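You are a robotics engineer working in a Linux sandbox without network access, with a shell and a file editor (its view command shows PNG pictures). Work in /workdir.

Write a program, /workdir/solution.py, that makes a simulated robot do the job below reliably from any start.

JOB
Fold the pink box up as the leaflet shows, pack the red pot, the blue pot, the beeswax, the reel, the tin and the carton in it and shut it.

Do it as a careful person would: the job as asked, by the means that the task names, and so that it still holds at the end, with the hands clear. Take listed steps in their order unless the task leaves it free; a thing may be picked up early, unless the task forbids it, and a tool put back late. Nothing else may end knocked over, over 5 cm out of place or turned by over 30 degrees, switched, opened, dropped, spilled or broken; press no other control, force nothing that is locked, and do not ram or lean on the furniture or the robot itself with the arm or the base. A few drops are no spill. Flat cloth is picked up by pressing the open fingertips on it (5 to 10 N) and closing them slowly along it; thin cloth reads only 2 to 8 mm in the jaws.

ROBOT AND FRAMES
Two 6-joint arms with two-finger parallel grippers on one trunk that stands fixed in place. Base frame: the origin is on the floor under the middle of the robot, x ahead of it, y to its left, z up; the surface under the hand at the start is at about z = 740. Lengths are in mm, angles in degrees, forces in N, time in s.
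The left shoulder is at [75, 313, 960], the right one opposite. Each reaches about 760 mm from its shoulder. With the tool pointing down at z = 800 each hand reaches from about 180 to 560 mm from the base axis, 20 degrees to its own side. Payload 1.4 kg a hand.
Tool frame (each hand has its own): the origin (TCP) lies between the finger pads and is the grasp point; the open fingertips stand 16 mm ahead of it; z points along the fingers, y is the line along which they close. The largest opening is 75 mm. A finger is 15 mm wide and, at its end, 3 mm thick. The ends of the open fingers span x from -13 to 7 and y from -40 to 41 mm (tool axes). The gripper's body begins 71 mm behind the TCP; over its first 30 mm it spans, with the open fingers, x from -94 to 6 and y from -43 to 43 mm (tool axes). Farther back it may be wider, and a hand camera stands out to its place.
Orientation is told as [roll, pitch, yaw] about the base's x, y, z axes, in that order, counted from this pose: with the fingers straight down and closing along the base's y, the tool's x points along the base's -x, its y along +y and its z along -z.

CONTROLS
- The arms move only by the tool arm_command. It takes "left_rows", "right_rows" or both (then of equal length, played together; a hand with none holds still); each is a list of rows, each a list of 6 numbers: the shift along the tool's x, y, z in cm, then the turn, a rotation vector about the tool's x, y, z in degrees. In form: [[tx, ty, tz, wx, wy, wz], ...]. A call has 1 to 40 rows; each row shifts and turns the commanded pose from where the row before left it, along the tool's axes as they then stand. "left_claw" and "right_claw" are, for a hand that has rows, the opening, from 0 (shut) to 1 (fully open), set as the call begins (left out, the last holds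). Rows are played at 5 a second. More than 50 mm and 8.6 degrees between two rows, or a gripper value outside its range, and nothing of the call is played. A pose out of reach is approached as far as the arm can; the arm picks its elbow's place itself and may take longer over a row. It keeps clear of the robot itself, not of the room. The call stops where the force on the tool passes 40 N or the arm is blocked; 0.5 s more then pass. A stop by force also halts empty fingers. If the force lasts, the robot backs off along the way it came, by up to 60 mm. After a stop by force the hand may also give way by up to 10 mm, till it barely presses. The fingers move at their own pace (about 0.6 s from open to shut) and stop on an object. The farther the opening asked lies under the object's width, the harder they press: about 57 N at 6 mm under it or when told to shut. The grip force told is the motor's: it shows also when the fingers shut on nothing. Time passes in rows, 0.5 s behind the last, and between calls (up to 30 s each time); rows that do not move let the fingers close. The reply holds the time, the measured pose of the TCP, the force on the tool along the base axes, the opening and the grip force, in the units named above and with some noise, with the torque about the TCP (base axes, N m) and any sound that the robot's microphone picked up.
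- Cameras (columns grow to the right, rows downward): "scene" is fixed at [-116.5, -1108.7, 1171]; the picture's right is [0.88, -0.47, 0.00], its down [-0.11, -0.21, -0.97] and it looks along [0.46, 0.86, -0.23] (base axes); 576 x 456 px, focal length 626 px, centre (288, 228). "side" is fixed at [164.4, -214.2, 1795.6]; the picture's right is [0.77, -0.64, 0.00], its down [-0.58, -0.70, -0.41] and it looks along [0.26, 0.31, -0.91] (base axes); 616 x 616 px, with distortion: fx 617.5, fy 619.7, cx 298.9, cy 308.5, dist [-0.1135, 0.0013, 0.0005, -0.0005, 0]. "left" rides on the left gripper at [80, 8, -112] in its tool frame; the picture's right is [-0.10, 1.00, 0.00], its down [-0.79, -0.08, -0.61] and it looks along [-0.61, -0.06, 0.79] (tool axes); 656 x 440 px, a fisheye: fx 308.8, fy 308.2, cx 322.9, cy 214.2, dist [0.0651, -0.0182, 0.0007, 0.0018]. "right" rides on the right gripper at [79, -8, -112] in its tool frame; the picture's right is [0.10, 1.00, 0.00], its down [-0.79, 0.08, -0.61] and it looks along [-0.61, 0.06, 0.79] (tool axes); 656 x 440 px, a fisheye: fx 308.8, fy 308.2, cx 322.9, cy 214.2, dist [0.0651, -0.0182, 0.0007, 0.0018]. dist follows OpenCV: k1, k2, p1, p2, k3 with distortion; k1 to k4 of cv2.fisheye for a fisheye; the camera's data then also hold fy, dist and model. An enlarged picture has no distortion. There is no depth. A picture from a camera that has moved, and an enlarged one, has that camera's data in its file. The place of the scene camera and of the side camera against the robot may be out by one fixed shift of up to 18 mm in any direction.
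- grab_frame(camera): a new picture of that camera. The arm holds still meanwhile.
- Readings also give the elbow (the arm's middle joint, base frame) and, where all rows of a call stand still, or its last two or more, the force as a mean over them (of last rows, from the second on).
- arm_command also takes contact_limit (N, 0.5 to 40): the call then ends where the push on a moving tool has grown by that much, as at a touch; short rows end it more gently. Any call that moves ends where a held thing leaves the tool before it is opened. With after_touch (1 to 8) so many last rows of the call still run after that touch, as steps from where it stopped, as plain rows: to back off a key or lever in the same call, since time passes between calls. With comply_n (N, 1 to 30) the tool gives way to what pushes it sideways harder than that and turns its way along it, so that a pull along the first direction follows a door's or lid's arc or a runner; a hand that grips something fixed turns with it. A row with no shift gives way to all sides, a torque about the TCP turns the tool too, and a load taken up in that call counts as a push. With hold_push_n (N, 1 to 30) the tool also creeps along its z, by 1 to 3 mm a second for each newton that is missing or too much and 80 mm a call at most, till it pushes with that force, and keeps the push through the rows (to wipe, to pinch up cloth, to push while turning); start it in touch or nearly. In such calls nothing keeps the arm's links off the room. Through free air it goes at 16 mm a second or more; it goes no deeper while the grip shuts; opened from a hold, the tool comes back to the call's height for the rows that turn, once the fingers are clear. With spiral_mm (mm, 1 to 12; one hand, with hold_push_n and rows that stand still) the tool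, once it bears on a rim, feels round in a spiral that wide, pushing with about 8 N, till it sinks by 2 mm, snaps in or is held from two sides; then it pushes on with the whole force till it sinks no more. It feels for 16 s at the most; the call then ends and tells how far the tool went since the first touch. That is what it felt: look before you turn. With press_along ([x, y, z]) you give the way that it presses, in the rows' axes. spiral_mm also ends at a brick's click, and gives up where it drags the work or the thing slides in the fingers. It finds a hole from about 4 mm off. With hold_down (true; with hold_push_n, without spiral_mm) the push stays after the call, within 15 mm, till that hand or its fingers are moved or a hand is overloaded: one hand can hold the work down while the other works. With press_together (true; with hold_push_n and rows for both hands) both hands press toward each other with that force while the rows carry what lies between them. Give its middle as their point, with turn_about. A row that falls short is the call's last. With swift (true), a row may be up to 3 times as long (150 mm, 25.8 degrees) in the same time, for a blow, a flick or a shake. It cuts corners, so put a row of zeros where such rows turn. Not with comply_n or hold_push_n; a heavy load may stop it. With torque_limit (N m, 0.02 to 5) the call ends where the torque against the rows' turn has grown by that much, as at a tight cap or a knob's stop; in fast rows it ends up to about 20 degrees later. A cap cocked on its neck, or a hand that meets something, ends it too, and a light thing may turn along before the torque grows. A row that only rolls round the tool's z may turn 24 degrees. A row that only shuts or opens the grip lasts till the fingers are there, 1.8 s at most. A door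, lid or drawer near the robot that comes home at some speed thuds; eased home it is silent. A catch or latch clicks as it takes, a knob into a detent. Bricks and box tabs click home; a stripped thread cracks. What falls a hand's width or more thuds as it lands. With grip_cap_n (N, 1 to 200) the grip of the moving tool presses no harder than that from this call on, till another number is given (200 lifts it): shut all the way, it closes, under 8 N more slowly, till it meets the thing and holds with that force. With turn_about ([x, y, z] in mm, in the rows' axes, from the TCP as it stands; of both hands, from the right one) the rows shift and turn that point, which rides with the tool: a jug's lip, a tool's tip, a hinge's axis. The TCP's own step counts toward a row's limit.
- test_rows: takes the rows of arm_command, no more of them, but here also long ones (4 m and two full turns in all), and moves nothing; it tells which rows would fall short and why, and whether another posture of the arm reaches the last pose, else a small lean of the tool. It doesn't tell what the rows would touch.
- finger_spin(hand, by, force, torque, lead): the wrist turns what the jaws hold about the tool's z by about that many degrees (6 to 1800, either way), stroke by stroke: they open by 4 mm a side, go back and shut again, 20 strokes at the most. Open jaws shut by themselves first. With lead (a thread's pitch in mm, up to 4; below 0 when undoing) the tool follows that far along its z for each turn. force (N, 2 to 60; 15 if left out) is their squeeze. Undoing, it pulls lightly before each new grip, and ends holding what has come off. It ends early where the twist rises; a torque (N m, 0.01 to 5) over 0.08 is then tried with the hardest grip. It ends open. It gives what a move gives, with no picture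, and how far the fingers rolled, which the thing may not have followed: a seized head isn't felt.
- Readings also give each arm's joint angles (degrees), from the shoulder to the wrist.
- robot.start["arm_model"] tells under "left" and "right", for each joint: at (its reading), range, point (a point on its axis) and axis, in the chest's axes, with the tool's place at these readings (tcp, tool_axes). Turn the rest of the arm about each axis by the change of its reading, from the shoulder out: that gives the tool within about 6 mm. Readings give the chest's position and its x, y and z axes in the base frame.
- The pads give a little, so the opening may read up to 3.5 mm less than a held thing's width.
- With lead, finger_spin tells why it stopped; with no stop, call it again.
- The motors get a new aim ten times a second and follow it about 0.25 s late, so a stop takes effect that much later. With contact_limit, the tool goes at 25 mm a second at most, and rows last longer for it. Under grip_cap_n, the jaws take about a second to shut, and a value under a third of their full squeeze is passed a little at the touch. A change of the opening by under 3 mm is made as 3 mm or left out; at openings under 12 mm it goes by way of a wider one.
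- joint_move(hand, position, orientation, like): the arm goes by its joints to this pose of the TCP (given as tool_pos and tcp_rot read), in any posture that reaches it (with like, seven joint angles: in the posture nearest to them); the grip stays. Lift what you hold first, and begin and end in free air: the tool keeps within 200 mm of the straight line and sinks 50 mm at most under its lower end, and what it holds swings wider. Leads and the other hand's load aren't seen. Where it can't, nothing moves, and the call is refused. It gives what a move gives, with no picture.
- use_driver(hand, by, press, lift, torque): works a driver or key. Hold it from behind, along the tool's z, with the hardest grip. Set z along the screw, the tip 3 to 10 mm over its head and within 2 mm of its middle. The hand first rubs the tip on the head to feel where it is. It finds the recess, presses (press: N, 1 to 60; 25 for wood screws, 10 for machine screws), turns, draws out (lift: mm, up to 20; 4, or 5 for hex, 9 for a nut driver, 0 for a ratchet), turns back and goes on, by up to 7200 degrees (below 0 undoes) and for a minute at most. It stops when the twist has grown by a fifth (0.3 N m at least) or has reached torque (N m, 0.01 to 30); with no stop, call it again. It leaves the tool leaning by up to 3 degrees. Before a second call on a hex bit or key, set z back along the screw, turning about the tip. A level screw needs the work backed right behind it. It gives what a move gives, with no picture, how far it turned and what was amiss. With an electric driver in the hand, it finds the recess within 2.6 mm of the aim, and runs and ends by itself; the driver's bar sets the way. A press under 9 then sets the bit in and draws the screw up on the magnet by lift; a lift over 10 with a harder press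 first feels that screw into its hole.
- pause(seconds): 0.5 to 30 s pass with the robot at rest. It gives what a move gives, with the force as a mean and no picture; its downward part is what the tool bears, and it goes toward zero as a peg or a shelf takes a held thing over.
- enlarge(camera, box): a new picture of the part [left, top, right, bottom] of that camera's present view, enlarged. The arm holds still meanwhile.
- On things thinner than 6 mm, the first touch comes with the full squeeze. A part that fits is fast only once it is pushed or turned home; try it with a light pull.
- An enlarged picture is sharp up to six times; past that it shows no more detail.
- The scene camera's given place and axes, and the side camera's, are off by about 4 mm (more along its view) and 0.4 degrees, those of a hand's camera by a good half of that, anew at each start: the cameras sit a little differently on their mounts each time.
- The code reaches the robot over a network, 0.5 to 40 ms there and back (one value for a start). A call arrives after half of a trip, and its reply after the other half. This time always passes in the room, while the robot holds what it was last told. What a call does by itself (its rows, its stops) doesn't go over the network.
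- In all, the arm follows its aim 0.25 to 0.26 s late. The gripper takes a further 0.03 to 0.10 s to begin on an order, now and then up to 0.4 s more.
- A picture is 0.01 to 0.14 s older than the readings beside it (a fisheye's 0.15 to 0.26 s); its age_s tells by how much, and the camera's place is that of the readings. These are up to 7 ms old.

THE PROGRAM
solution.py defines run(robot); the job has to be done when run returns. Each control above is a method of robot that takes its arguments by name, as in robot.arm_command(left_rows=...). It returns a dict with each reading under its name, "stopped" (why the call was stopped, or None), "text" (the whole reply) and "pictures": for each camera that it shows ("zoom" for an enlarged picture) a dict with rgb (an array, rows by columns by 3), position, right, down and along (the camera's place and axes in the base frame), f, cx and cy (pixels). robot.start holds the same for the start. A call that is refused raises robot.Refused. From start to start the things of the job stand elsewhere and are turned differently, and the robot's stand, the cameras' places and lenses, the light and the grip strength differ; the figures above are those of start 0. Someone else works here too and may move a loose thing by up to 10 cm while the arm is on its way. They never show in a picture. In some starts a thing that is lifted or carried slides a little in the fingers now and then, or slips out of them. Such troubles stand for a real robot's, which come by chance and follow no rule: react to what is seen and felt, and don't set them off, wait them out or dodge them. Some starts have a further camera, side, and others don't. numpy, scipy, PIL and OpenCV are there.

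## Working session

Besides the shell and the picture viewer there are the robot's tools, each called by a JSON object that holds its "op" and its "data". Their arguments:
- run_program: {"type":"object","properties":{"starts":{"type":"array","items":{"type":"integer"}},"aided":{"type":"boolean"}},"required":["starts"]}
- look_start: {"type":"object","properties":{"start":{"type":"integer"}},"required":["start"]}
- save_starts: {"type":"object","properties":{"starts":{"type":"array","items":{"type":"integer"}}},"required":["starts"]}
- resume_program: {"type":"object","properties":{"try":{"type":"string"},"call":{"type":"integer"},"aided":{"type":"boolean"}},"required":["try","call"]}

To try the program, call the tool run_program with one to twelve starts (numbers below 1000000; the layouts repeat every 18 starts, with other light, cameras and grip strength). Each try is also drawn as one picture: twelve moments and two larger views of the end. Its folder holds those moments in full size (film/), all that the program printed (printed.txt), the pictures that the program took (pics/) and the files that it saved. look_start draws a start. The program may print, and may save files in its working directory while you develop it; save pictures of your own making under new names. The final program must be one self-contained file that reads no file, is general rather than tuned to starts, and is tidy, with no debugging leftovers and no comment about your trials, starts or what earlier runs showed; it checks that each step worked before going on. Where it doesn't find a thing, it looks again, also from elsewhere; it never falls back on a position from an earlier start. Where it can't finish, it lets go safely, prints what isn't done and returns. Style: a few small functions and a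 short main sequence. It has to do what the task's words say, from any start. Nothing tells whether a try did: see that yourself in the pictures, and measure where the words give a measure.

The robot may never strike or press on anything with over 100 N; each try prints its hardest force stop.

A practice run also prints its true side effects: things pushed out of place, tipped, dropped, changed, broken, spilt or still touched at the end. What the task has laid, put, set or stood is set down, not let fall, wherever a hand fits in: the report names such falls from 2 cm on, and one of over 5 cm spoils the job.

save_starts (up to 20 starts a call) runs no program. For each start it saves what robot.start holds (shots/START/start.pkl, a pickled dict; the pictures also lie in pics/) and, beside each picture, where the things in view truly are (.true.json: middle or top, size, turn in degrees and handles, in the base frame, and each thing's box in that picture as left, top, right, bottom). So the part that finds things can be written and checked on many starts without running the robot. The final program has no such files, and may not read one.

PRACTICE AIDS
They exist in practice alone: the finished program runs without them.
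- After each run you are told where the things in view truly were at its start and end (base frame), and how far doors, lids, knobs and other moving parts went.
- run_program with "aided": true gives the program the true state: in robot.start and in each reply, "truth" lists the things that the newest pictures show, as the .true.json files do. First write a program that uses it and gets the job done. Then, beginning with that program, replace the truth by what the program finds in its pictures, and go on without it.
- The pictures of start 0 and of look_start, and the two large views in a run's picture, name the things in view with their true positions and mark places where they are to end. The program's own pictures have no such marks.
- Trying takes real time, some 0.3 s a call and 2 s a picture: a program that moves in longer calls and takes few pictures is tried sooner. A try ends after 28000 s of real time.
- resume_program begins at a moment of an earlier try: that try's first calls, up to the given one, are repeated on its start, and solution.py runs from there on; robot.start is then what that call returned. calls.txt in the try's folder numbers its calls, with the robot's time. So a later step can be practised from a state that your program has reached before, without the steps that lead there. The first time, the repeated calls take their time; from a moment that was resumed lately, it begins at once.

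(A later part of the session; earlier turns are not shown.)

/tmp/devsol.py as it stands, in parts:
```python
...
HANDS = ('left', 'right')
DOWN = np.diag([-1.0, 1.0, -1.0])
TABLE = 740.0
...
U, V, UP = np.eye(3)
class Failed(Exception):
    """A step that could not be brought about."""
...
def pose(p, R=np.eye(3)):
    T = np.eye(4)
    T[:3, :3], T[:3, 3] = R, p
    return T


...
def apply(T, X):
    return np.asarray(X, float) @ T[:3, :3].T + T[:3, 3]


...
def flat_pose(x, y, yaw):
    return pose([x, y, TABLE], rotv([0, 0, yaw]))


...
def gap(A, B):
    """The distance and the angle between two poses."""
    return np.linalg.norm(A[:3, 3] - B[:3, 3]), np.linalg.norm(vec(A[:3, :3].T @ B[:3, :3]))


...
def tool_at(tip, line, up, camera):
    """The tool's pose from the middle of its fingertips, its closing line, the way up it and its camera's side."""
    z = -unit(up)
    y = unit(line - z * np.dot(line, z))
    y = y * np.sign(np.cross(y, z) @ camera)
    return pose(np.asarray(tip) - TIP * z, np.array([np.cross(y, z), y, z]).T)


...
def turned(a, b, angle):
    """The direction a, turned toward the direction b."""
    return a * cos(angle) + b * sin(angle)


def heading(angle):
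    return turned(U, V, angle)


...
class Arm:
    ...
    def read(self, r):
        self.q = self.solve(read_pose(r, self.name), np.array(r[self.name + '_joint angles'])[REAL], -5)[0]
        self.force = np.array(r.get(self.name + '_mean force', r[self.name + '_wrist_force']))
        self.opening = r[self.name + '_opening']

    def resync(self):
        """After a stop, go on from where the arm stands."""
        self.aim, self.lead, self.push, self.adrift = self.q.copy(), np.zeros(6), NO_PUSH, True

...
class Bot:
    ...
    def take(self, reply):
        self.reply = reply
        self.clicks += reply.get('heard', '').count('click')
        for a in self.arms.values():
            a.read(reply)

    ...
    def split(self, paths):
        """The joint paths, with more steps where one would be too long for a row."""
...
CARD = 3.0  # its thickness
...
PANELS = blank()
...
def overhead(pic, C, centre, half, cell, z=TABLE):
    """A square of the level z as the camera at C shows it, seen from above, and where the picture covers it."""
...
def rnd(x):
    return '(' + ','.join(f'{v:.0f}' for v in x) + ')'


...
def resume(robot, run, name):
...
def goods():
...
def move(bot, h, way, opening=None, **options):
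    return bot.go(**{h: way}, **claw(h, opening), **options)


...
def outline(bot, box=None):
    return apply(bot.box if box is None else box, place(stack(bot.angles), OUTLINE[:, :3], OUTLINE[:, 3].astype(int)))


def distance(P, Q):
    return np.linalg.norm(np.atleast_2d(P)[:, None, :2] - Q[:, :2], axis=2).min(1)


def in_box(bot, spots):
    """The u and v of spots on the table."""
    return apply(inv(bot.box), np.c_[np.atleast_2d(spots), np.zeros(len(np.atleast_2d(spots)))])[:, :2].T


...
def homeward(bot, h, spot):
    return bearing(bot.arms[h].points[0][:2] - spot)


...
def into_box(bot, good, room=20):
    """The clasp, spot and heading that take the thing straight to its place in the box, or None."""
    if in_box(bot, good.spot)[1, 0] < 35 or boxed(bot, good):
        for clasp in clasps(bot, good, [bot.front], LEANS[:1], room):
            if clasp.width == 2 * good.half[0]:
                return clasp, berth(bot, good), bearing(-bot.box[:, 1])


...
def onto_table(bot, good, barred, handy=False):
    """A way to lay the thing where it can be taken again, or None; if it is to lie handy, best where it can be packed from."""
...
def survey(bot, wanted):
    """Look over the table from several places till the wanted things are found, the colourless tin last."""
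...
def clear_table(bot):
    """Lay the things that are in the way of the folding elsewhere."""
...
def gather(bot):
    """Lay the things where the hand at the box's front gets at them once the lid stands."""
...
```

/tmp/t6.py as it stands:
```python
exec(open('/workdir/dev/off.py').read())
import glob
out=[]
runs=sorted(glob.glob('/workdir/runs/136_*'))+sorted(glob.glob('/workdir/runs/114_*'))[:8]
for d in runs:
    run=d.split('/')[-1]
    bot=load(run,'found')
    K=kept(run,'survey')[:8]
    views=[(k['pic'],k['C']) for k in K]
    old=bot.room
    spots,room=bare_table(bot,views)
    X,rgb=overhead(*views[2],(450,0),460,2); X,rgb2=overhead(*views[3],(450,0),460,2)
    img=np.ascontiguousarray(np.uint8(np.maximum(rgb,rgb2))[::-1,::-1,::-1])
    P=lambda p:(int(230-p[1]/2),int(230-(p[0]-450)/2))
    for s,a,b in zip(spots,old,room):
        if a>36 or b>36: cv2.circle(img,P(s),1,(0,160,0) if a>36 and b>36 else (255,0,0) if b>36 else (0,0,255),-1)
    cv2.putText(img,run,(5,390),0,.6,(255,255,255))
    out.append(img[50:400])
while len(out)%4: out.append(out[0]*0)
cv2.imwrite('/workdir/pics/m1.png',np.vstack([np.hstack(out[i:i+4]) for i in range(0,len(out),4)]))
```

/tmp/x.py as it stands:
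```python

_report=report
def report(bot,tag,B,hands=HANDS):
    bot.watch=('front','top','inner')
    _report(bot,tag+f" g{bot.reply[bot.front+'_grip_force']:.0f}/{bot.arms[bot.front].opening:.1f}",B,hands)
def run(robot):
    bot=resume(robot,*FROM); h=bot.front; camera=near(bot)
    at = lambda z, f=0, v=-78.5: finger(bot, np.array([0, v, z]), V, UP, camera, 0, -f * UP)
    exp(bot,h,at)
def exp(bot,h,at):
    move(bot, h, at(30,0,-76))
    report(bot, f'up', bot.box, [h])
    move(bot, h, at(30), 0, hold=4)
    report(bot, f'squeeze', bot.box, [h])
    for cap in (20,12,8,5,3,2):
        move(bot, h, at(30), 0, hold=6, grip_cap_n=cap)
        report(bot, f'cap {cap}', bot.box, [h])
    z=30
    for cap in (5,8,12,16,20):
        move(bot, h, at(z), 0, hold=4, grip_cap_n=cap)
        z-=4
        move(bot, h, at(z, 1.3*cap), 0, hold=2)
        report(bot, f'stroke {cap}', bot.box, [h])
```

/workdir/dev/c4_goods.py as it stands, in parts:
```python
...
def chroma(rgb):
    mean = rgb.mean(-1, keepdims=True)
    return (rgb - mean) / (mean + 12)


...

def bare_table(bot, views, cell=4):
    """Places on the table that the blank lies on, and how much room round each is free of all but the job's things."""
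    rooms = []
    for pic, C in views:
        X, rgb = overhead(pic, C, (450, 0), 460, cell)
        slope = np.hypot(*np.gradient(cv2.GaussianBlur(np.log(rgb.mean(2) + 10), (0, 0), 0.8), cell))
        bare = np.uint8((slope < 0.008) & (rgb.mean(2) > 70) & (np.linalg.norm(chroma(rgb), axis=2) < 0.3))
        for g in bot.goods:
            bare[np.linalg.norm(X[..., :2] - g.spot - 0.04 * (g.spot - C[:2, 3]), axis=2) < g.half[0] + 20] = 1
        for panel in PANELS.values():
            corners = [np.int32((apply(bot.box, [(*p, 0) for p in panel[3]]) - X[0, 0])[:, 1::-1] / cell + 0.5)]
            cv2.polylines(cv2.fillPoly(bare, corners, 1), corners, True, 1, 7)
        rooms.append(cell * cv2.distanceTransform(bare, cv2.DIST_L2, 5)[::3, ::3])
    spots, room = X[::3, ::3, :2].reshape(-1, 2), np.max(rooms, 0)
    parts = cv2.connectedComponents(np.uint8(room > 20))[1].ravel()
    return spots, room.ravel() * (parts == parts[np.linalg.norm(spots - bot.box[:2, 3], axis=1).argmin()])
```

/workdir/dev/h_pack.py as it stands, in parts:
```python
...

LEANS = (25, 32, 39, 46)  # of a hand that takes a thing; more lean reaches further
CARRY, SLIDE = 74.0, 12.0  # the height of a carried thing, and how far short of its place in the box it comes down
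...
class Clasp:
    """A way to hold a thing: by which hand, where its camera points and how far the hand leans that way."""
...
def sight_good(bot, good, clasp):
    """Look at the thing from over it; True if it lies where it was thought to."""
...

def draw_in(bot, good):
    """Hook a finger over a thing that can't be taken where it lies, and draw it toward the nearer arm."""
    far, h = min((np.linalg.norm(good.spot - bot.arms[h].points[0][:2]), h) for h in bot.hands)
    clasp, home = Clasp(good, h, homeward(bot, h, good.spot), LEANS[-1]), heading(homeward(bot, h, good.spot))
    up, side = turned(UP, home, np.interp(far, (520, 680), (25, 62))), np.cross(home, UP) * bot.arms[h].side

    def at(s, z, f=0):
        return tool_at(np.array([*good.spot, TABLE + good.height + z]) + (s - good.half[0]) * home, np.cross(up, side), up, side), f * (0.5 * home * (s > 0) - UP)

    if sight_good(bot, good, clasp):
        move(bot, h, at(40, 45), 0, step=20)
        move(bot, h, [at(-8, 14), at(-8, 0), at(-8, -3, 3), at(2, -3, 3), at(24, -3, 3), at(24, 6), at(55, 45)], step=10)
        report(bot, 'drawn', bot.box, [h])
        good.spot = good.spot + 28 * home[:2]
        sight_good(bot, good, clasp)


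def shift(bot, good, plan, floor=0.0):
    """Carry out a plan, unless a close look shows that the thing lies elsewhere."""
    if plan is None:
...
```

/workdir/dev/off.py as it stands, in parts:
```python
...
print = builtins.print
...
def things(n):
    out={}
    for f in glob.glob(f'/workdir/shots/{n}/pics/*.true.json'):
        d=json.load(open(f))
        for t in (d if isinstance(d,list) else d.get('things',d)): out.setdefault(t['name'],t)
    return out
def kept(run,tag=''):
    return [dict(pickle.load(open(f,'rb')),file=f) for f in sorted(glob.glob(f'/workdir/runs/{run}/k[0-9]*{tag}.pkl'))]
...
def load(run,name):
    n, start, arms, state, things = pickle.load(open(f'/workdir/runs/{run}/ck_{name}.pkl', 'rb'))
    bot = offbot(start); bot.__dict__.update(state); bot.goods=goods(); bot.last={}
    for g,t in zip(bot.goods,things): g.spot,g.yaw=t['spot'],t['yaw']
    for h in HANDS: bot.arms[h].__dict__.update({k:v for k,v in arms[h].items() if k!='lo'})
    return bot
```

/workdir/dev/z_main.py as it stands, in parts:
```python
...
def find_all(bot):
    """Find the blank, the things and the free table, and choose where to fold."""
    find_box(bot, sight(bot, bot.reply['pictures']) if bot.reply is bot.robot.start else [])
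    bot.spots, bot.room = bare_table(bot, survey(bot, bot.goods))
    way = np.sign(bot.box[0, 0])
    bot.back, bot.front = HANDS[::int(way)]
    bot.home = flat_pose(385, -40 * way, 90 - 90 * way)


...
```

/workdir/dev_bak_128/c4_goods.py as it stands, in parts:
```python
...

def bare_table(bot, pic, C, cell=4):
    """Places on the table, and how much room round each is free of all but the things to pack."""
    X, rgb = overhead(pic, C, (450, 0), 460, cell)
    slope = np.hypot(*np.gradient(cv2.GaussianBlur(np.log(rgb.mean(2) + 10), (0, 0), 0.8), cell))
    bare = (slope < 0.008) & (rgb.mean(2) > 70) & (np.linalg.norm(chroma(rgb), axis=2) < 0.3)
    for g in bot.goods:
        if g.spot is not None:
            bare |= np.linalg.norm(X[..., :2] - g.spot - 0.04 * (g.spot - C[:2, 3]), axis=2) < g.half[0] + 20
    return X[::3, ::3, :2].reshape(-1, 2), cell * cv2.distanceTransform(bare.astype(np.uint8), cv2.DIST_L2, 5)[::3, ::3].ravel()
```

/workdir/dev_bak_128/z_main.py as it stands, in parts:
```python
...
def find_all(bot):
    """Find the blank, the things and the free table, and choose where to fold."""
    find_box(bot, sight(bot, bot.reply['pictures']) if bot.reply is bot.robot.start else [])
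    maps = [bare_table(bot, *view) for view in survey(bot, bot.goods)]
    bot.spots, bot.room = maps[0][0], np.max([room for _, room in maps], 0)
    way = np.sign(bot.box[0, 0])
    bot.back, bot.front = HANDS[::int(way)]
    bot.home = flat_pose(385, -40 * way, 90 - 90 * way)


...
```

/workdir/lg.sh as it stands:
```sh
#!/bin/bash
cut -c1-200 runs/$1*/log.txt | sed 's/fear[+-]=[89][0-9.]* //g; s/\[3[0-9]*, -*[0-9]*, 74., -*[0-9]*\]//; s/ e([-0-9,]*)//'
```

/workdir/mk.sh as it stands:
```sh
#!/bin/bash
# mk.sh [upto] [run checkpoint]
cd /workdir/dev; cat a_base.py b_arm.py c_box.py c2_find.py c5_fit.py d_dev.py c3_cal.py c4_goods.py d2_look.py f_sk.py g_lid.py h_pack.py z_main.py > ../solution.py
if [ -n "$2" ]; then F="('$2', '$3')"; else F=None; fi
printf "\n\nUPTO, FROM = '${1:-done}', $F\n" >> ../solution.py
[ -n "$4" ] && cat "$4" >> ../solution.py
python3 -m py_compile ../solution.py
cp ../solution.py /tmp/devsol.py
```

View /workdir/pics/m1.png

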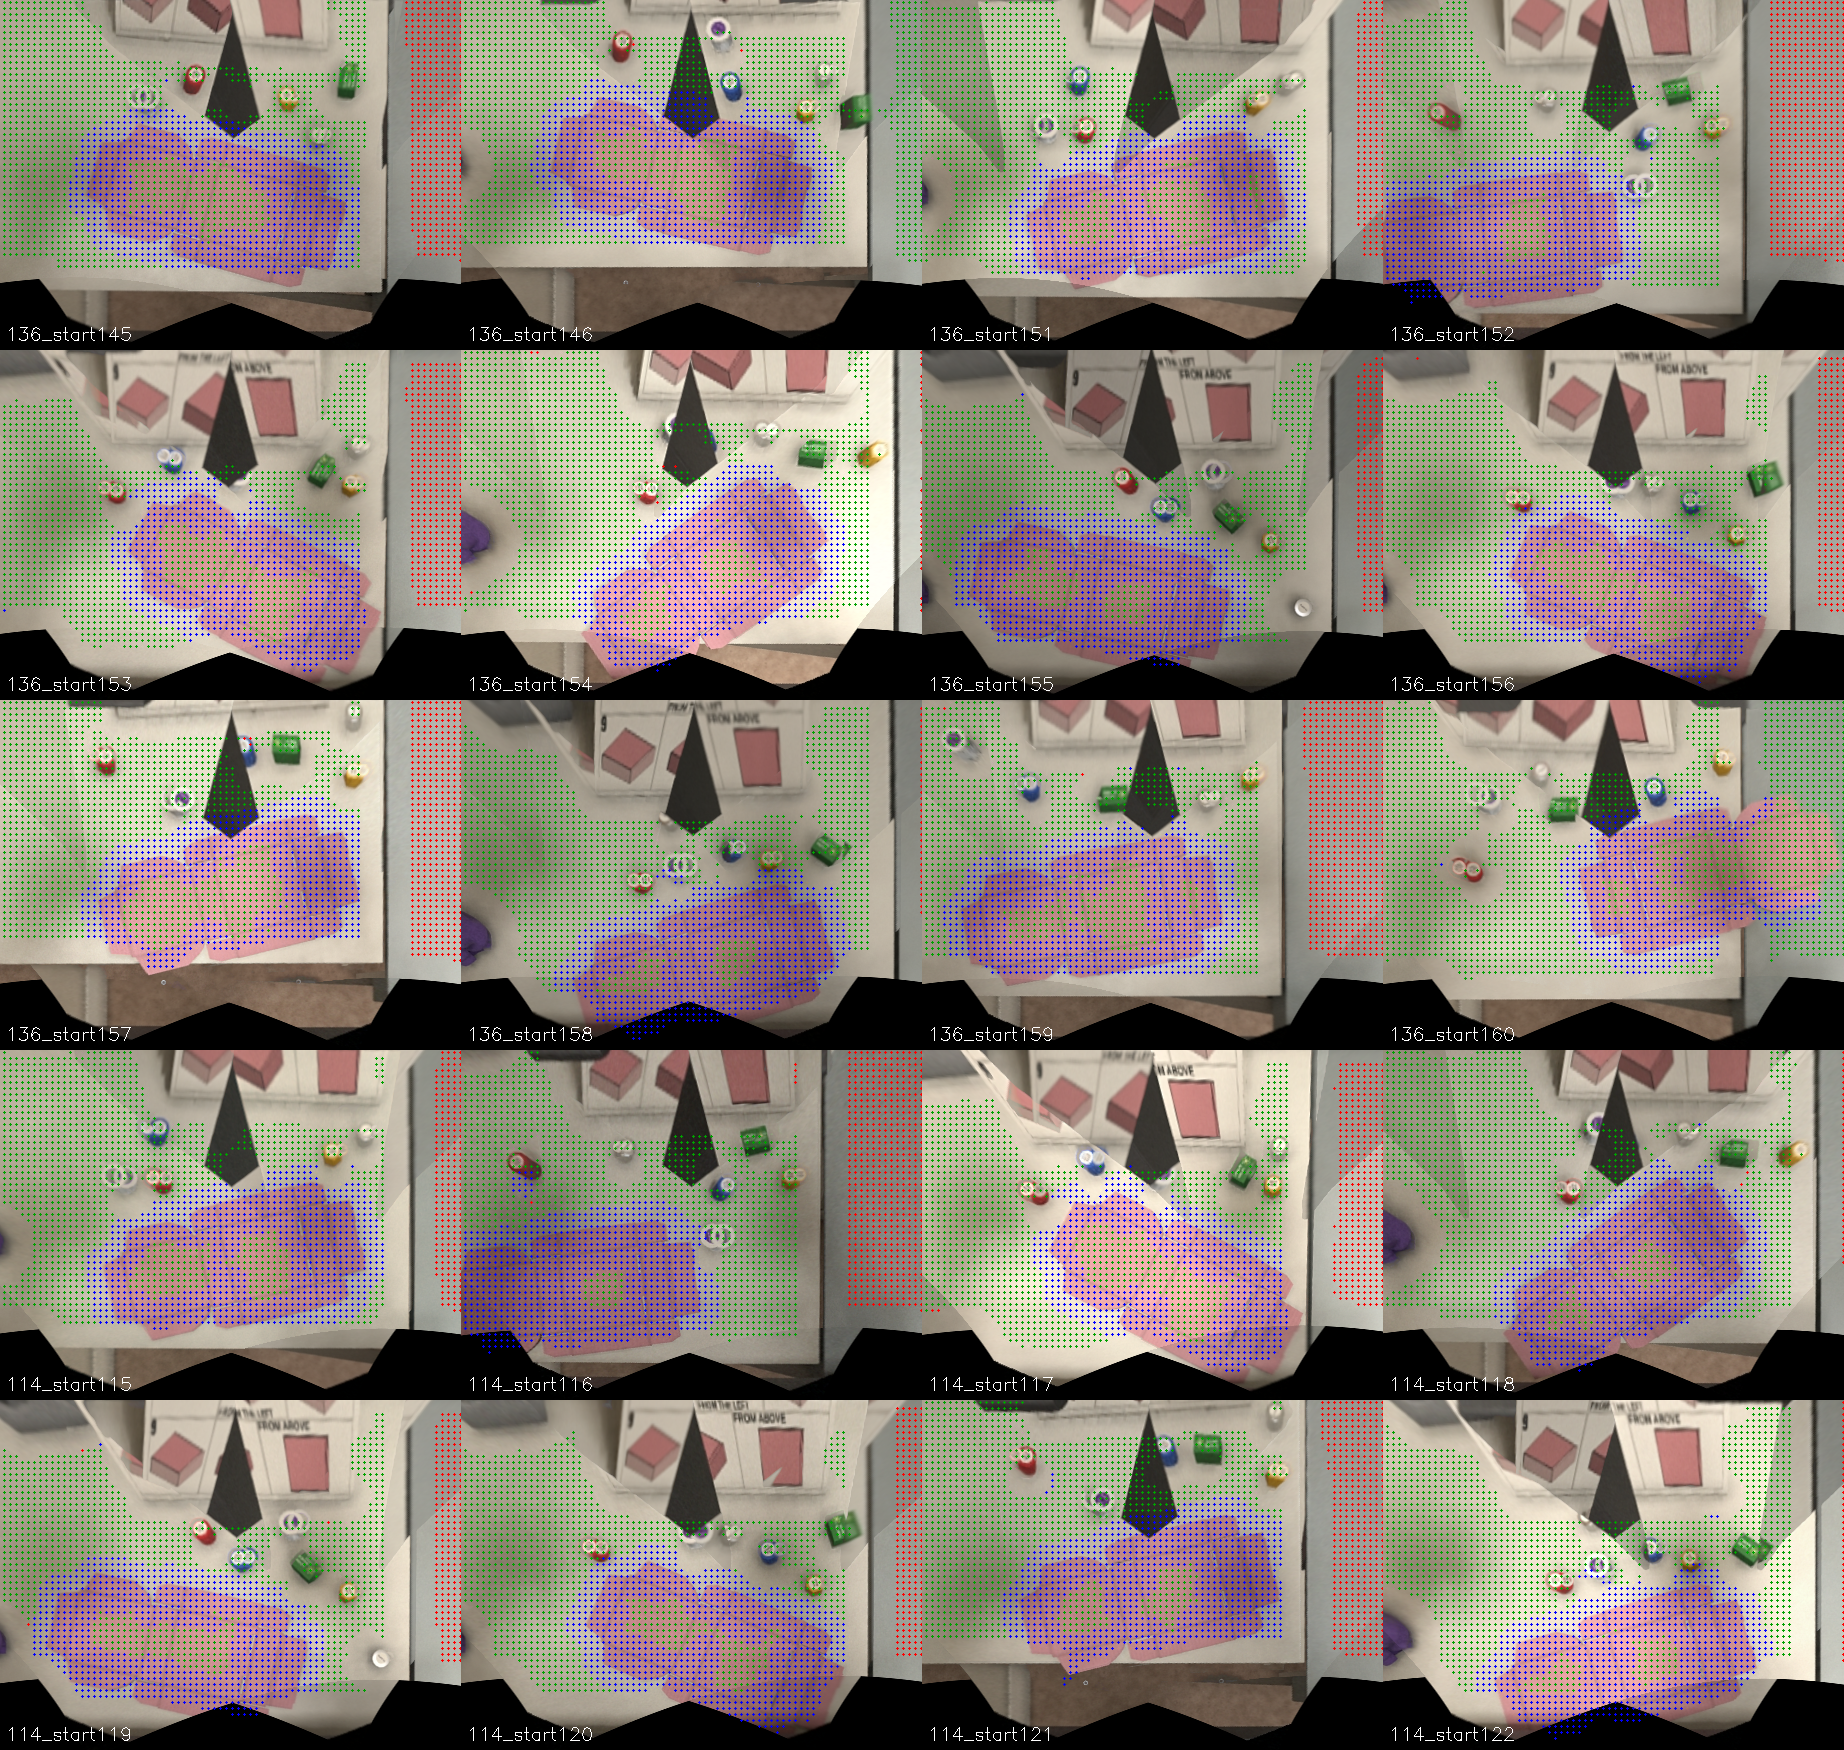

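```bash
cd /workdir && python3 - <<'E'
p='/workdir/dev/c4_goods.py'; s=open(p).read()
old=s[s.index("def bare_table("):]
new='''def bare_table(bot, pic, C, cell=4):
    """Places on the table, and how much room round each is free of all but the job's things."""
    X, rgb = overhead(pic, C, (450, 0), 460, cell)
    slope = np.hypot(*np.gradient(cv2.GaussianBlur(np.log(rgb.mean(2) + 10), (0, 0), 0.8), cell))
    bare = (slope < 0.008) & (rgb.mean(2) > 70) & (np.linalg.norm(chroma(rgb), axis=2) < 0.3)
    for g in bot.goods:
        bare |= np.linalg.norm(X[..., :2] - g.spot - 0.04 * (g.spot - C[:2, 3]), axis=2) < g.half[0] + 20
    covered = np.zeros(bare.shape, np.uint8)
    for panel in PANELS.values():
        cv2.fillPoly(covered, [np.int32((apply(bot.box, [(*p, 0) for p in panel[3]]) - X[0, 0])[:, 1::-1] / cell + 0.5)], 1)
    bare |= (cv2.dilate(covered, np.ones((7, 7))) > 0) & (X[..., 0] > 310)  # nearer, the blank may overhang the table
    return X[::3, ::3, :2].reshape(-1, 2), cell * cv2.distanceTransform(bare.astype(np.uint8), cv2.DIST_L2, 5)[::3, ::3].ravel()
'''
s=s.replace(old,new); open(p,'w').write(s)
p='/workdir/dev/z_main.py'; s=open(p).read()
s=s.replace("""    bot.spots, bot.room = bare_table(bot, survey(bot, bot.goods))
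""","""    maps = [bare_table(bot, *view) for view in survey(bot, bot.goods)]
    bot.spots, bot.room = maps[0][0], np.max([room for _, room in maps], 0)
""")
open(p,'w').write(s)
E
./mk.sh; sed -i 's/spots,room=bare_table(bot,views)/M=[bare_table(bot,*v) for v in views]; spots,room=M[0][0],np.max([m[1] for m in M],0)/' /tmp/t6.py; python3 /tmp/t6.py; ls xp; cat xp/*plan* 2>/dev/null | head -80
```

```text
evside.py
lock0.py
lying.py
probe.py
re145.py
re145b.py
re153.py
tip.py
```

View /workdir/pics/m1.png

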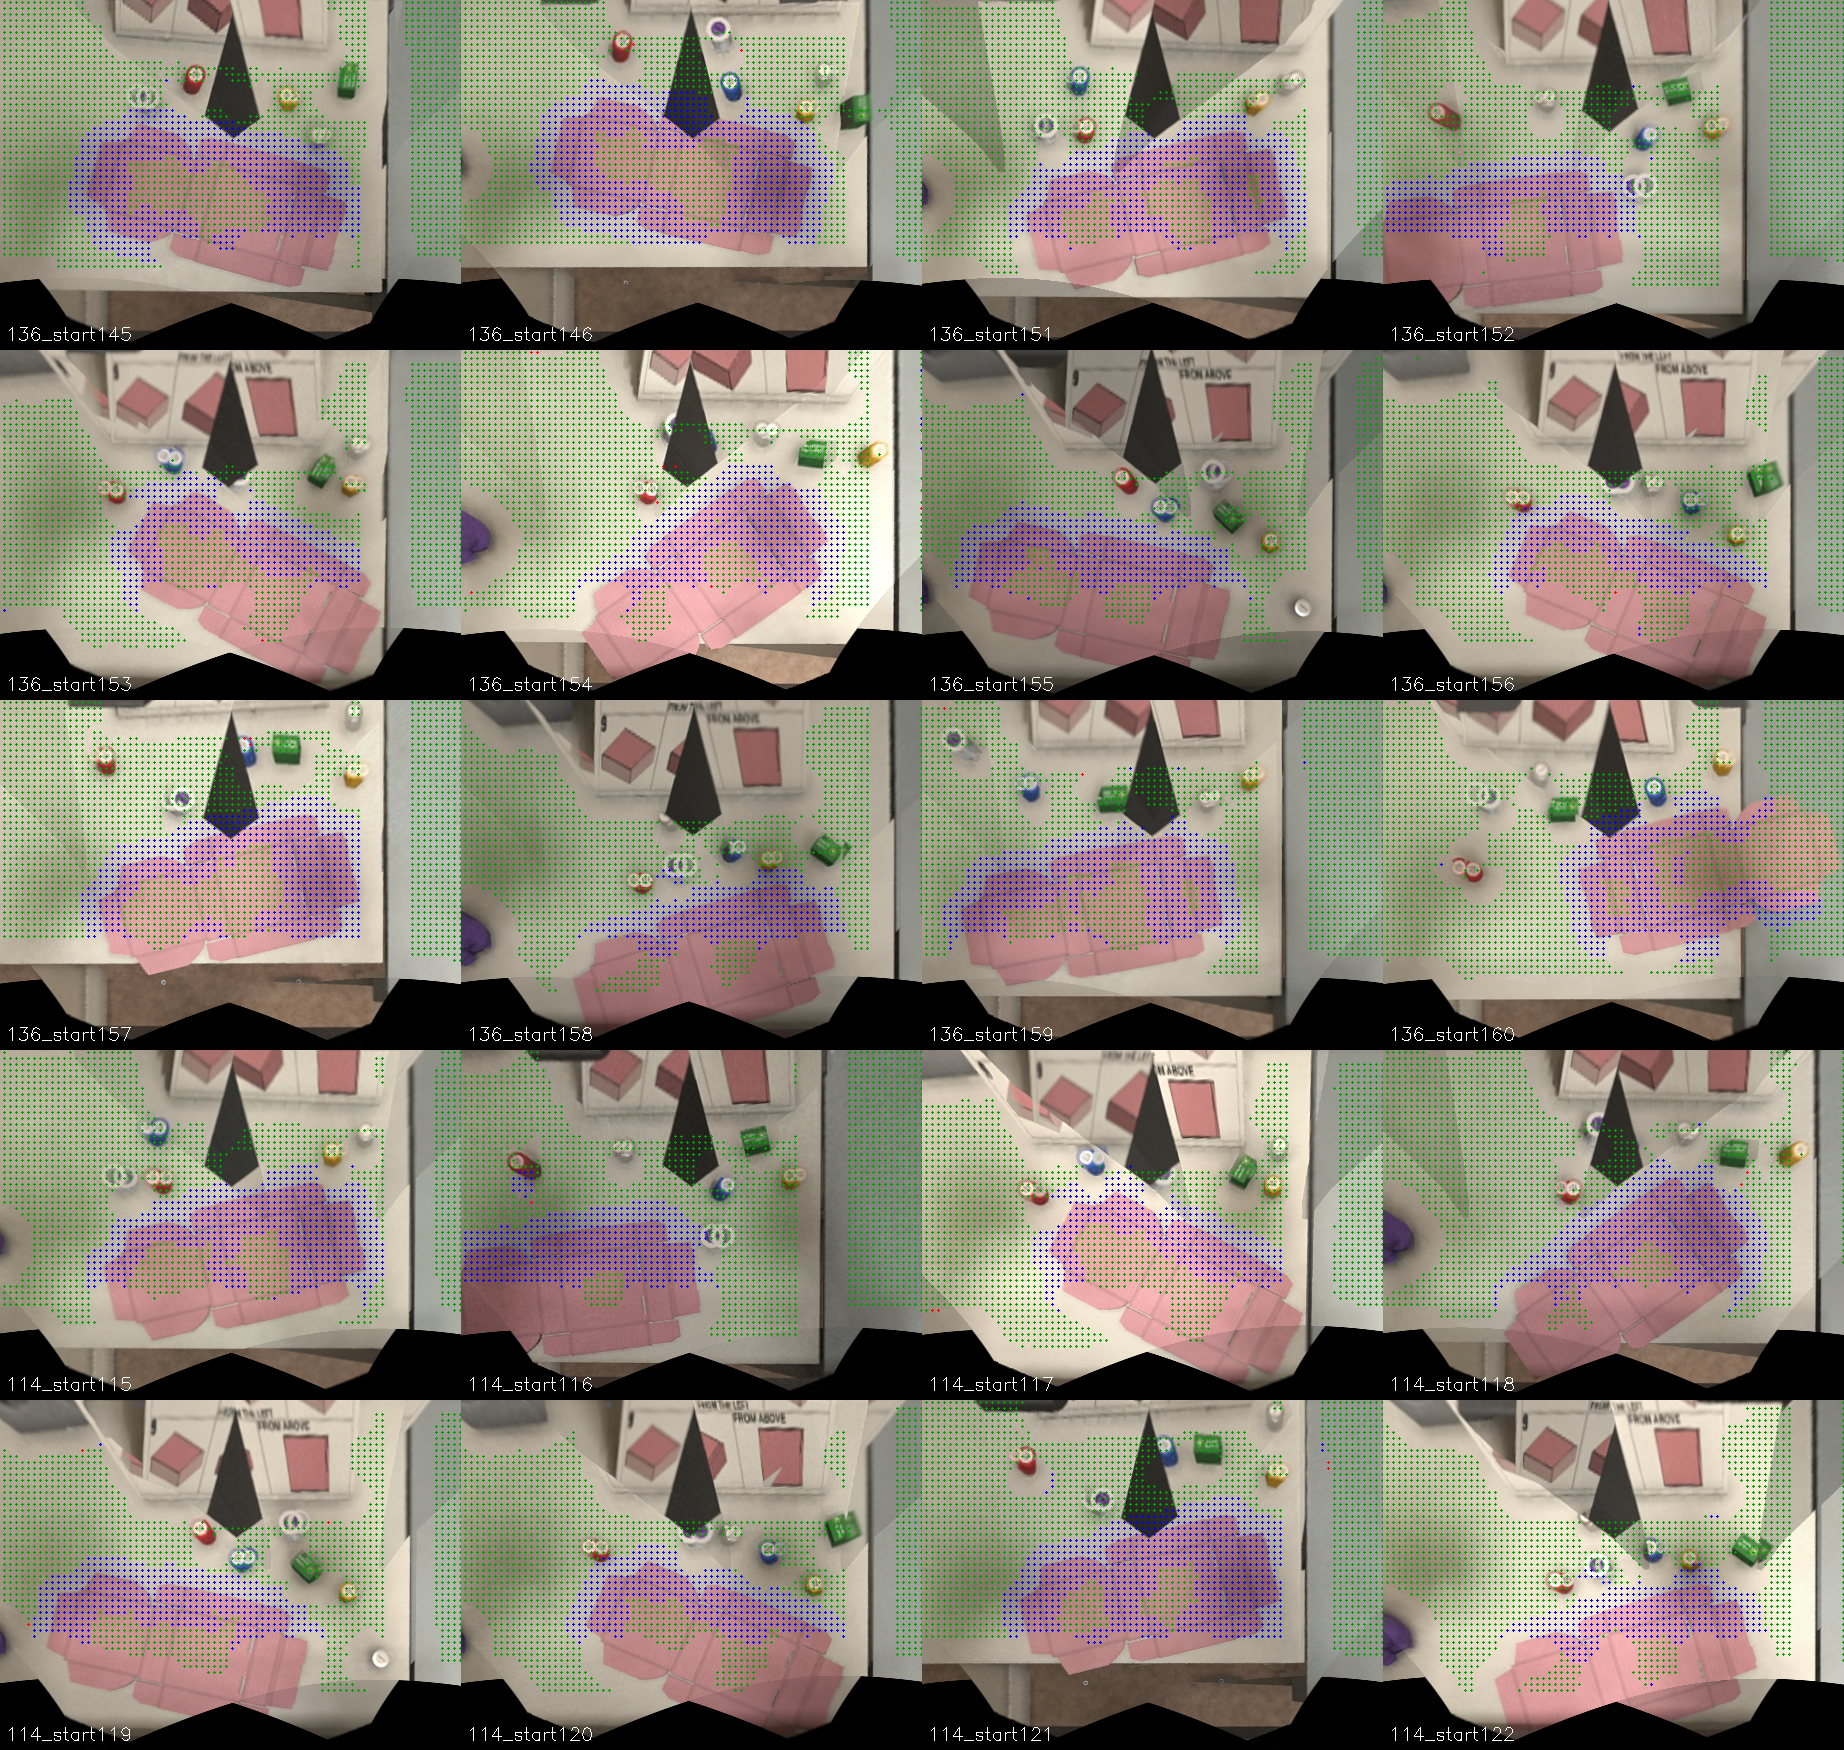

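```bash
cd /workdir && nproc && cat > xp/plansim.py <<'E'
import sys,os
os.environ['OMP_NUM_THREADS']='1'; os.environ['OPENBLAS_NUM_THREADS']='1'
exec(open('/workdir/dev/off.py').read())
cv2.setNumThreads(1)
import glob,time
from multiprocessing import Pool
def one(job):
    global shift,park,look
    run,seed=job
    rng=np.random.default_rng(seed)
    bot=load(run,'found'); log=[]
    K=kept(run,'survey')[:8]
    M=[bare_table(bot,k['pic'],k['C']) for k in K]; bot.room=np.max([m[1] for m in M],0)
    if seed>1:   # someone moves a thing
        g=bot.goods[rng.integers(6)]
        for _ in range(100):
            p=g.spot+rng.uniform(-70,70,2)
            i=np.linalg.norm(bot.spots-p,axis=1).argmin()
            if bot.room[i]>25 and distance(p,outline(bot))[0]>30 and distance(p,np.array([x.spot for x in bot.goods if x is not g]))[0]>55 and (np.abs(in_box(bot,p)[0,0])>120):
                g.spot=p; break
    def shift(bot,good,plan,floor=0):
        if plan is None:
            far,h=min((np.linalg.norm(good.spot-bot.arms[h].points[0][:2]),h) for h in bot.hands)
            log.append(f'DRAW({good.name[:3]} {far:.0f})'); good.spot=good.spot+28*heading(homeward(bot,h,good.spot))[:2]; return
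        c,goal,tw=plan
        good.spot=goal+rng.normal(0,3,2)*(not floor); good.yaw+=tw-c.toward+rng.normal(0,3)
        log.append(f'{good.name[:3]}{c.h[0]}{c.lean}'+('' if floor else rnd(goal)))
    park=look=lambda *a,**k:None
    t=time.time()
    try:
        clear_table(bot); log.append('|')
        bot.box=bot.home@flat_pose(*rng.normal(0,5,2),rng.normal(0,1.5))@pose([0,0,-TABLE])
        clear_table(bot)
        bot.angles.update({n:90. for n in ('side+','side-','fear+','fear-','bear+','bear-','front')},roll=180.)
        gather(bot); log.append('|')
        bot.angles.update(load('136_start158','edges').angles)
        for g in bot.goods:
            for k in range(8):
                g.spot=g.spot+rng.normal(0,2,2)
                p=into_box(bot,g)
                if p: shift(bot,g,p,CARD); log.pop(); break
                log.append('RELAY'); shift(bot,g,onto_table(bot,g,in_box(bot,bot.spots)[1]>20,True))
            else: raise Failed('pack '+g.name)
    except Failed as e: log.append('FAILED '+str(e))
    return f'{run} s{seed} {time.time()-t:.0f}s '+' '.join(log)
runs={}
for d in sorted(glob.glob('/workdir/runs/1[013]*')):
    if os.path.exists(d+'/ck_found.pkl') and len(glob.glob(d+'/k*survey.pkl'))>=8: runs[int(d.split('start')[1])%18]=d.split('/')[-1]
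print(len(runs))
jobs=[(r,s) for r in runs.values() for s in map(int,sys.argv[1:])]
with Pool(int(os.cpu_count())) as p:
    for l in p.imap(one,jobs): print(l,flush=True)
E
time python3 xp/plansim.py 0 2
```

```text
2
14
136_start151 s0 10s redl25(566,44) reel25(566,116) | redl25(386,-172) blul25(278,-244) reel25(518,-76) carr32(446,-208) |
136_start151 s2 9s redl25(566,92) reel25(554,176) | redl25(386,-172) blul25(314,-196) reel25(506,-76) carr32(458,-172) |
136_start152 s0 6s blur25(518,-316) beer25(578,-196) reer25(386,-376) | redl25(386,-172) tinl25(314,-208) |
136_start152 s2 6s blur25(518,-316) beer25(578,-172) reer25(386,-376) | redl25(386,-172) tinl25(314,-184) |
136_start153 s0 7s redl25(554,200) reer25(566,-100) | redl25(386,-172) blul25(554,-28) |
136_start153 s2 7s redl25(554,200) reer25(386,-376) carr25(566,-172) | redl25(386,-172) blul25(326,-220) |
136_start154 s0 9s redl25(566,20) | redl25(386,-172) blur32(338,-220) reel39(458,-196) |
136_start154 s2 9s redl25(566,20) | redr25(386,-172) blur32(326,-208) reel39(458,-196) carr32(398,-244) |
136_start155 s0 8s redl25(566,80) blur25(518,-220) beer25(518,-304) reer25(566,-160) tinr25(566,-88) carr25(398,-412) | redl25(386,-172) |
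136_start155 s2 9s redl25(566,80) blur25(518,-220) beer25(518,-292) reer25(566,-160) tinr25(566,-88) carr25(590,-280) | redl25(386,-172) carr25(422,-232) |
136_start156 s0 7s redl25(566,68) blur25(518,-220) beer25(566,-160) reer25(386,-412) tinr25(566,-76) | redl25(386,-172) |
136_start156 s2 7s redl25(566,68) blur25(566,-172) beer25(578,-280) reer25(386,-412) tinr25(566,-88) | redl25(386,-172) |
136_start157 s0 14s | redl32(386,-172) beer32(362,-244) reel25(518,-64) carr46(458,-184) DRAW(blu 686) blur46(470,-256) DRAW(tin 702) tinr46(518,-148) |
136_start157 s2 15s | redl32(386,-172) beer32(362,-244) reel25(518,-64) carr32(434,-232) DRAW(blu 686) blur46(482,-172) DRAW(tin 702) tinr46(506,-244) |
136_start158 s0 6s redr25(566,-172) blur25(566,-100) beer25(578,-244) reer25(518,-340) carr25(590,-316) | tinl25(386,-172) |
136_start158 s2 6s redr25(518,-292) blur25(566,-172) beer25(566,-88) reer25(578,-244) carr25(542,-352) | tinl25(386,-172) |
136_start159 s0 8s | redr32(386,-172) blul25(314,-172) beer32(458,-184) reel39(518,-148) carl25(518,-52) |
136_start159 s2 8s | redr32(386,-172) blul25(314,-184) beer32(446,-208) reel39(482,-148) carl25(506,-64) |
136_start160 s0 8s redl25(518,224) | blur32(386,176) beer32(326,212) tinl32(386,260) |
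136_start160 s2 8s redl25(518,224) carl25(566,176) | blur32(386,176) beer32(314,188) tinl32(386,248) |
114_start125 s0 7s redr25(566,-172) blur25(482,-460) beer25(566,-460) reel25(566,92) | reel25(386,-172) |
114_start125 s2 8s redr25(566,-172) blur25(482,-460) beer25(566,-460) reel25(566,92) | reel25(386,-184) carr25(458,-208) |
114_start126 s0 11s redl25(566,128) tinr25(518,-316) | redl25(386,-172) blul25(518,-64) reel39(458,-172) carr32(386,-316) |
114_start126 s2 8s redl25(566,128) tinr25(566,-124) | redl25(386,-172) blul25(314,-196) reel32(458,-172) carr32(386,-316) |
136_start145 s0 7s tinr25(518,-220) | redl32(386,-172) blur39(338,-220) reel25(518,-64) carr25(410,-244) |
136_start145 s2 7s tinr25(518,-256) | redl32(386,-172) blur39(398,-244) reel25(326,-220) carr25(458,-172) |
136_start146 s0 9s | redl46(386,-184) blur32(458,-172) carr25(338,-244) DRAW(ree 708) DRAW(ree 680) reer39(434,-244) |
136_start146 s2 9s | redl46(386,-184) blur32(314,-172) carr25(458,-208) DRAW(ree 708) DRAW(ree 680) reer39(374,-256) |
real	1m58.800s
user	3m21.989s
sys	0m30.316s
```

```bash
cd /workdir && python3 - <<'E'
p='/workdir/dev/h_pack.py'; s=open(p).read()
s=s.replace("LEANS = (25, 32, 39, 46)  # of a hand that takes a thing; more lean reaches further","LEANS = (25, 32, 39, 46, 12)  # of a hand that takes a thing, the handiest first; more lean reaches further")
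old=s[s.index("def draw_in("):s.index("def shift(")]
new='''def draw_in(bot, good):
    """Hook a finger over a thing that can't be taken where it lies, and draw it toward the nearer arm, or off the robot."""
    far, h = min((np.linalg.norm(good.spot - bot.arms[h].points[0][:2]), h) for h in bot.hands)
    home = homeward(bot, h, good.spot)
    clasp, way = Clasp(good, h, home, np.interp(far, (300, 520), (6, 46))), heading(home + 180 * (good.spot[0] < 310))
    up, side = turned(UP, way, np.interp(far, (400, 520, 680), (12, 25, 62))), heading(home - 90 * bot.arms[h].side)

    def at(s, z, f=0):
        return tool_at(np.array([*good.spot, TABLE + good.height + z]) + (s - good.half[0]) * way, np.cross(up, side), up, side), f * (0.5 * way * (s > 0) - UP)

    if sight_good(bot, good, clasp):
        move(bot, h, at(40, 45), 0, step=20)
        move(bot, h, [at(-8, 14), at(-8, 0), at(-8, -3, 3), at(2, -3, 3), at(24, -3, 3), at(24, 6), at(55, 45)], step=10)
        report(bot, 'drawn', bot.box, [h])
        good.spot = good.spot + 28 * way[:2]
        sight_good(bot, good, clasp)


'''
s=s.replace(old,new); open(p,'w').write(s)
E
cat > xp/re159.py <<'E'


def run(robot):
    bot = resume(robot, '136_start159', 'tray')
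    bot.take(robot.start)
    for h, a in bot.arms.items():
        a.resync()
    views = [pickle.load(open(f, 'rb')) for f in sorted(__import__('glob').glob('/workdir/runs/136_start159/k0[12]*_survey.pkl'))[:8]]
    box, bot.box = bot.box, pickle.load(open('/workdir/runs/136_start159/ck_found.pkl', 'rb'))[3]['box']
    bot.room = np.max([bare_table(bot, k['pic'], k['C'])[1] for k in views], 0)
    bot.box = box
    G = {g.name: g for g in bot.goods}
    for n, p in (('red pot', (-2, -136)), ('blue pot', (-75, -164)), ('beeswax', (60, -172)), ('reel', (120, -127))):
        G[n].spot = apply(bot.box, [*p, 0])[:2]
    G['carton'].spot, G['carton'].yaw = np.array(CARTON[:2]), CARTON[2]
    try:
        for h in HANDS:
            park(bot, h)
            print('parked', h, gap(bot.arms[h].now, pose([270, 400 * bot.arms[h].side, 930], DOWN)))
        gather(bot)
        print('gathered')
    except Failed as e:
        print('FAILED', e)
E
cp xp/re159.py /tmp/x.py; echo "CARTON = (236.6, -154.2, 144)" >> /tmp/x.py; ./mk.sh done "" "" /tmp/x.py; python3 - <<'E'
exec(open('/workdir/dev/off.py').read())
for s in (1,-1): print(np.cross(heading(200),UP)*s, heading(200-90*s))
E
```

```text
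[-0.34  0.94  0.  ] [-0.34  0.94  0.  ]
[ 0.34 -0.94 -0.  ] [ 0.34 -0.94  0.  ]
```

{"op": "resume_program", "data": {"try": "136_start159", "call": 454, "aided": true}}

```text
start 159: the program ran to its end; ended at 1358 s after 238 calls; force stops 0; side effects: none; picture: runs/138_start159/film.png
truly, at the start (base frame, mm): pink box middle [404.0, 57.0, 741.0], turned 10.0 degrees; red pot middle [595.0, -12.0, 751.0], turned 144.0 degrees; pink box inside top [404.0, 58.0, 743.0], turned 10.0 degrees; blue pot middle [632.0, 244.0, 751.0], turned -16.0 degrees; beeswax middle [653.0, -191.0, 749.0], turned 149.0 degrees; reel middle [719.0, 375.0, 750.0], turned -98.0 degrees; tin middle [609.0, -107.0, 749.0], turned 29.0 degrees; carton middle [610.0, 83.0, 750.0], turned 93.0 degrees; pink box left front ear middle [325.0, -67.0, 741.0], turned to -0.0 degrees (shut 90.0, open 0.0); pink box wall top middle [428.0, -74.0, 741.0], turned to -0.0 degrees (shut 90.0, open 0.0); pink box inner wall middle [433.0, -101.0, 741.0], turned to 0.0 degrees (shut 90.0, open 0.0); pink box front wall middle [423.0, -47.0, 741.0], turned to -0.0 degrees (shut 90.0, open 0.0); pink box left side middle [305.0, 38.0, 741.0], turned to -0.0 degrees (shut 90.0, open 0.0); pink box left lid wing middle [278.0, 246.0, 741.0], turned to 0.0 degrees (shut 90.0, open 0.0); pink box lid middle [367.0, 259.0, 741.0], turned to 0.0 degrees (shut 90.0, open 0.0); pink box back wall middle [385.0, 161.0, 741.0], turned to -0.0 degrees (shut 90.0, open 0.0)
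truly, at the end (base frame, mm): pink box middle [403.0, -31.0, 741.0], turned 1.0 degrees; red pot middle [392.0, -170.0, 751.0], turned 138.0 degrees; pink box inside top [403.0, -29.0, 743.0], turned 1.0 degrees; blue pot middle [319.0, -192.0, 751.0], turned -73.0 degrees; beeswax middle [454.0, -206.0, 749.0], turned 156.0 degrees; reel middle [515.0, -157.0, 750.0], turned -151.0 degrees; tin middle [609.0, -107.0, 749.0], turned 29.0 degrees; carton middle [234.0, -164.0, 750.0], turned -43.0 degrees; pink box wall top middle [404.0, -109.0, 790.0], turned to 88.7 degrees (shut 90.0, open 0.0); pink box inner wall middle [404.0, -105.0, 766.0], turned to 90.4 degrees (shut 90.0, open 0.0); pink box front wall middle [405.0, -112.0, 766.0], turned to 89.4 degrees (shut 90.0, open 0.0); pink box left front ear middle [357.0, -110.0, 765.0], turned to 89.6 degrees (shut 90.0, open 0.0); pink box right front ear middle [452.0, -108.0, 766.0], turned to 89.6 degrees (shut 90.0, open 0.0); pink box left side middle [327.0, -32.0, 766.0], turned to 90.2 degrees (shut 90.0, open 0.0); pink box right side middle [480.0, -29.0, 766.0], turned to 89.2 degrees (shut 90.0, open 0.0); pink box left back ear middle [352.0, 46.0, 765.0], turned to 91.2 degrees (shut 90.0, open 0.0)
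truly, parts that move: pink box left front ear turns from 90 (shut) to 0 (open) degrees: -0 at the start, -75.7 to 172.1 on the way, 89.6 at the end; pink box wall top turns from 90 (shut) to 0 (open) degrees: -0 at the start, -1 to 98.2 on the way, 88.7 at the end; pink box inner wall turns from 90 (shut) to 0 (open) degrees: 0 at the start, 0 to 110.1 on the way, 90.4 at the end; pink box front wall turns from 90 (shut) to 0 (open) degrees: -0 at the start, -0.3 to 90.9 on the way, 89.4 at the end; pink box left side turns from 90 (shut) to 0 (open) degrees: -0 at the start, -0 to 160.6 on the way, 90.2 at the end; pink box left lid wing turns from 90 (shut) to 0 (open) degrees: 0 at the start, 0 to 0.7 on the way, 0.4 at the end; pink box lid turns from 90 (shut) to 0 (open) degrees: 0 at the start, -0.3 to 0.2 on the way, -0 at the end; pink box back wall turns from 90 (shut) to 0 (open) degrees: -0 at the start, -0.8 to 0.8 on the way, 0.1 at the end
```

```bash
cd /workdir && ./lg.sh 138 | head -40; ./lg.sh 138 | tail -3
```

```text
parked left (np.float64(4.790507462778717), np.float64(0.48322683622085866))
   stop:  [('right hand out of reach, approached as far as the arm can', "row 1 (row 1: the arm would meet the robot's body; short by 13.0 mm and 4.0 degrees)")]
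parked right (np.float64(4.041229621578073), np.float64(0.4700711557876825))
   carton 0.74 [ 225.1 -167.2] 138 was [ 236.6 -154.2] (array([ 226.7, -168.5,  750. ]), -43.0, 0)
   look 2 t=970 wrong=0.025 (397,-34,1) (403,-31,741,1,0) 
   carton 0.70 [ 224.1 -168.2] 138 was [ 225.1 -167.2] (array([ 226.7, -168.5,  750. ]), -43.0, 0)
   stop:  [('right hand out of reach, approached as far as the arm can', "row 4 (row 4: the arm would meet the robot's body; short by 6.0 mm and 0.0 degrees)")]
drawn r (-184,-139,48) d(0,0,0) F(-2,-1,0) o0.0 g39 | [403, -31, 741, 1] 
   carton 0.76 [ 225.42 -168.15] 138 was [ 245.92 -150.65] (array([ 226.7, -168.5,  750. ]), -43.0, 0)
   look 5 t=990 wrong=0.024 (396,-34,1) (403,-31,741,1,0) 
   carton 0.68 [ 224.42 -167.65] 138 was [ 225.42 -168.15] (array([ 226.7, -168.5,  750. ]), -43.0, 0)
   stop:  [('right hand out of reach, approached as far as the arm can', "row 4 (row 4: the arm would meet the robot's body; short by 6.0 mm and 0.0 degrees)")]
drawn r (-183,-139,49) d(0,0,0) F(-2,-0,-0) o0.0 g36 | [403, -31, 741, 1] 
   carton 0.73 [ 224.31 -167.69] 138 was [ 246.31 -150.19] (array([ 226.7, -168.5,  750. ]), -43.0, 0)
   look 8 t=1011 wrong=0.026 (396,-34,1) (403,-31,741,1,0) 
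   carton 0.69 [ 224.81 -167.19] 138 was [ 224.31 -167.69] (array([ 226.7, -168.5,  750. ]), -43.0, 0)
   stop:  [('right hand out of reach, approached as far as the arm can', "row 4 (row 4: the arm would meet the robot's body; short by 6.0 mm and 0.0 degrees)")]
drawn r (-183,-139,49) d(0,0,0) F(-2,-1,1) o0.0 g35 | [403, -31, 741, 1] 
   carton 0.73 [ 226.12 -168.63] 138 was [ 246.62 -149.63] (array([ 226.7, -168.5,  750. ]), -43.0, 0)
   look 11 t=1031 wrong=0.024 (396,-34,1) (403,-31,741,1,0) 
   carton 0.70 [ 223.62 -168.13] 138 was [ 226.12 -168.63] (array([ 226.7, -168.5,  750. ]), -43.0, 0)
   stop:  [('right hand out of reach, approached as far as the arm can', "row 4 (row 4: the arm would meet the robot's body; short by 5.0 mm and 0.0 degrees)")]
drawn r (-184,-140,49) d(0,0,0) F(-2,-1,0) o0.0 g26 | [403, -31, 741, 1] 
   carton 0.75 [ 225.08 -168.26] 138 was [ 245.58 -150.76] (array([ 226.7, -168.5,  750. ]), -43.0, 0)
   look 14 t=1052 wrong=0.025 (396,-34,1) (403,-31,741,1,0) 
   carton 0.69 [ 224.08 -167.76] 138 was [ 225.08 -168.26] (array([ 226.7, -168.5,  750. ]), -43.0, 0)
   stop:  [('right hand out of reach, approached as far as the arm can', "row 4 (row 4: the arm would meet the robot's body; short by 8.0 mm and 0.0 degrees)")]
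drawn r (-183,-139,50) d(0,0,0) F(-1,-1,1) o0.0 g38 | [403, -31, 741, 1] 
   carton 0.73 [ 225.46 -167.8 ] 138 was [ 245.96 -150.3 ] (array([ 226.7, -168.5,  750. ]), -43.0, 0)
   look 17 t=1072 wrong=0.024 (396,-34,1) (403,-31,741,1,0) 
   carton 0.67 [ 224.46 -168.8 ] 138 was [ 225.46 -167.8 ] (array([ 226.7, -168.5,  750. ]), -43.0, 0)
   stop:  [('right hand out of reach, approached as far as the arm can', "row 4 (row 4: the arm would meet the robot's body; short by 6.0 mm and 0.0 degrees)")]
drawn r (-183,-140,50) d(0,0,0) F(-2,-0,1) o0.0 g36 | [403, -31, 741, 1] 
   carton 0.73 [ 225.84 -168.82] 138 was [ 246.34 -151.32] (array([ 226.7, -168.5,  750. ]), -43.0, 0)
   look 20 t=1092 wrong=0.023 (396,-34,1) (403,-31,741,1,0) 
   carton 0.68 [ 224.84 -168.32] 138 was [ 225.84 -168.82] (array([ 226.7, -168.5,  750. ]), -43.0, 0)
   stop:  [('right hand out of reach, approached as far as the arm can', "row 4 (row 4: the arm would meet the robot's body; short by 5.0 mm and 0.0 degrees)")]
drawn r (-184,-140,48) d(0,0,0) F(-1,-1,0) o0.0 g39 | [403, -31, 741, 1] 
   carton 0.74 [ 224.8  -168.44] 138 was [ 246.8  -150.94] (array([ 226.7, -168.5,  750. ]), -43.0, 0)
   look 23 t=1113 wrong=0.024 (396,-34,1) (403,-31,741,1,0) 
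   carton 0.74 [ 225.05 -167.53] 138 was [ 245.55 -150.03] (array([ 226.7, -168.5,  750. ]), -43.0, 0)
   look 59 t=1358 wrong=0.024 (396,-34,1) (403,-31,741,1,0) 
FAILED the things are not within reach of the box
```

```bash
cd /workdir && cp xp/re159.py /tmp/x.py; echo "CARTON = (263.8, -134, 145)" >> /tmp/x.py; ./mk.sh done "" "" /tmp/x.py
```

```text
(no output)
```

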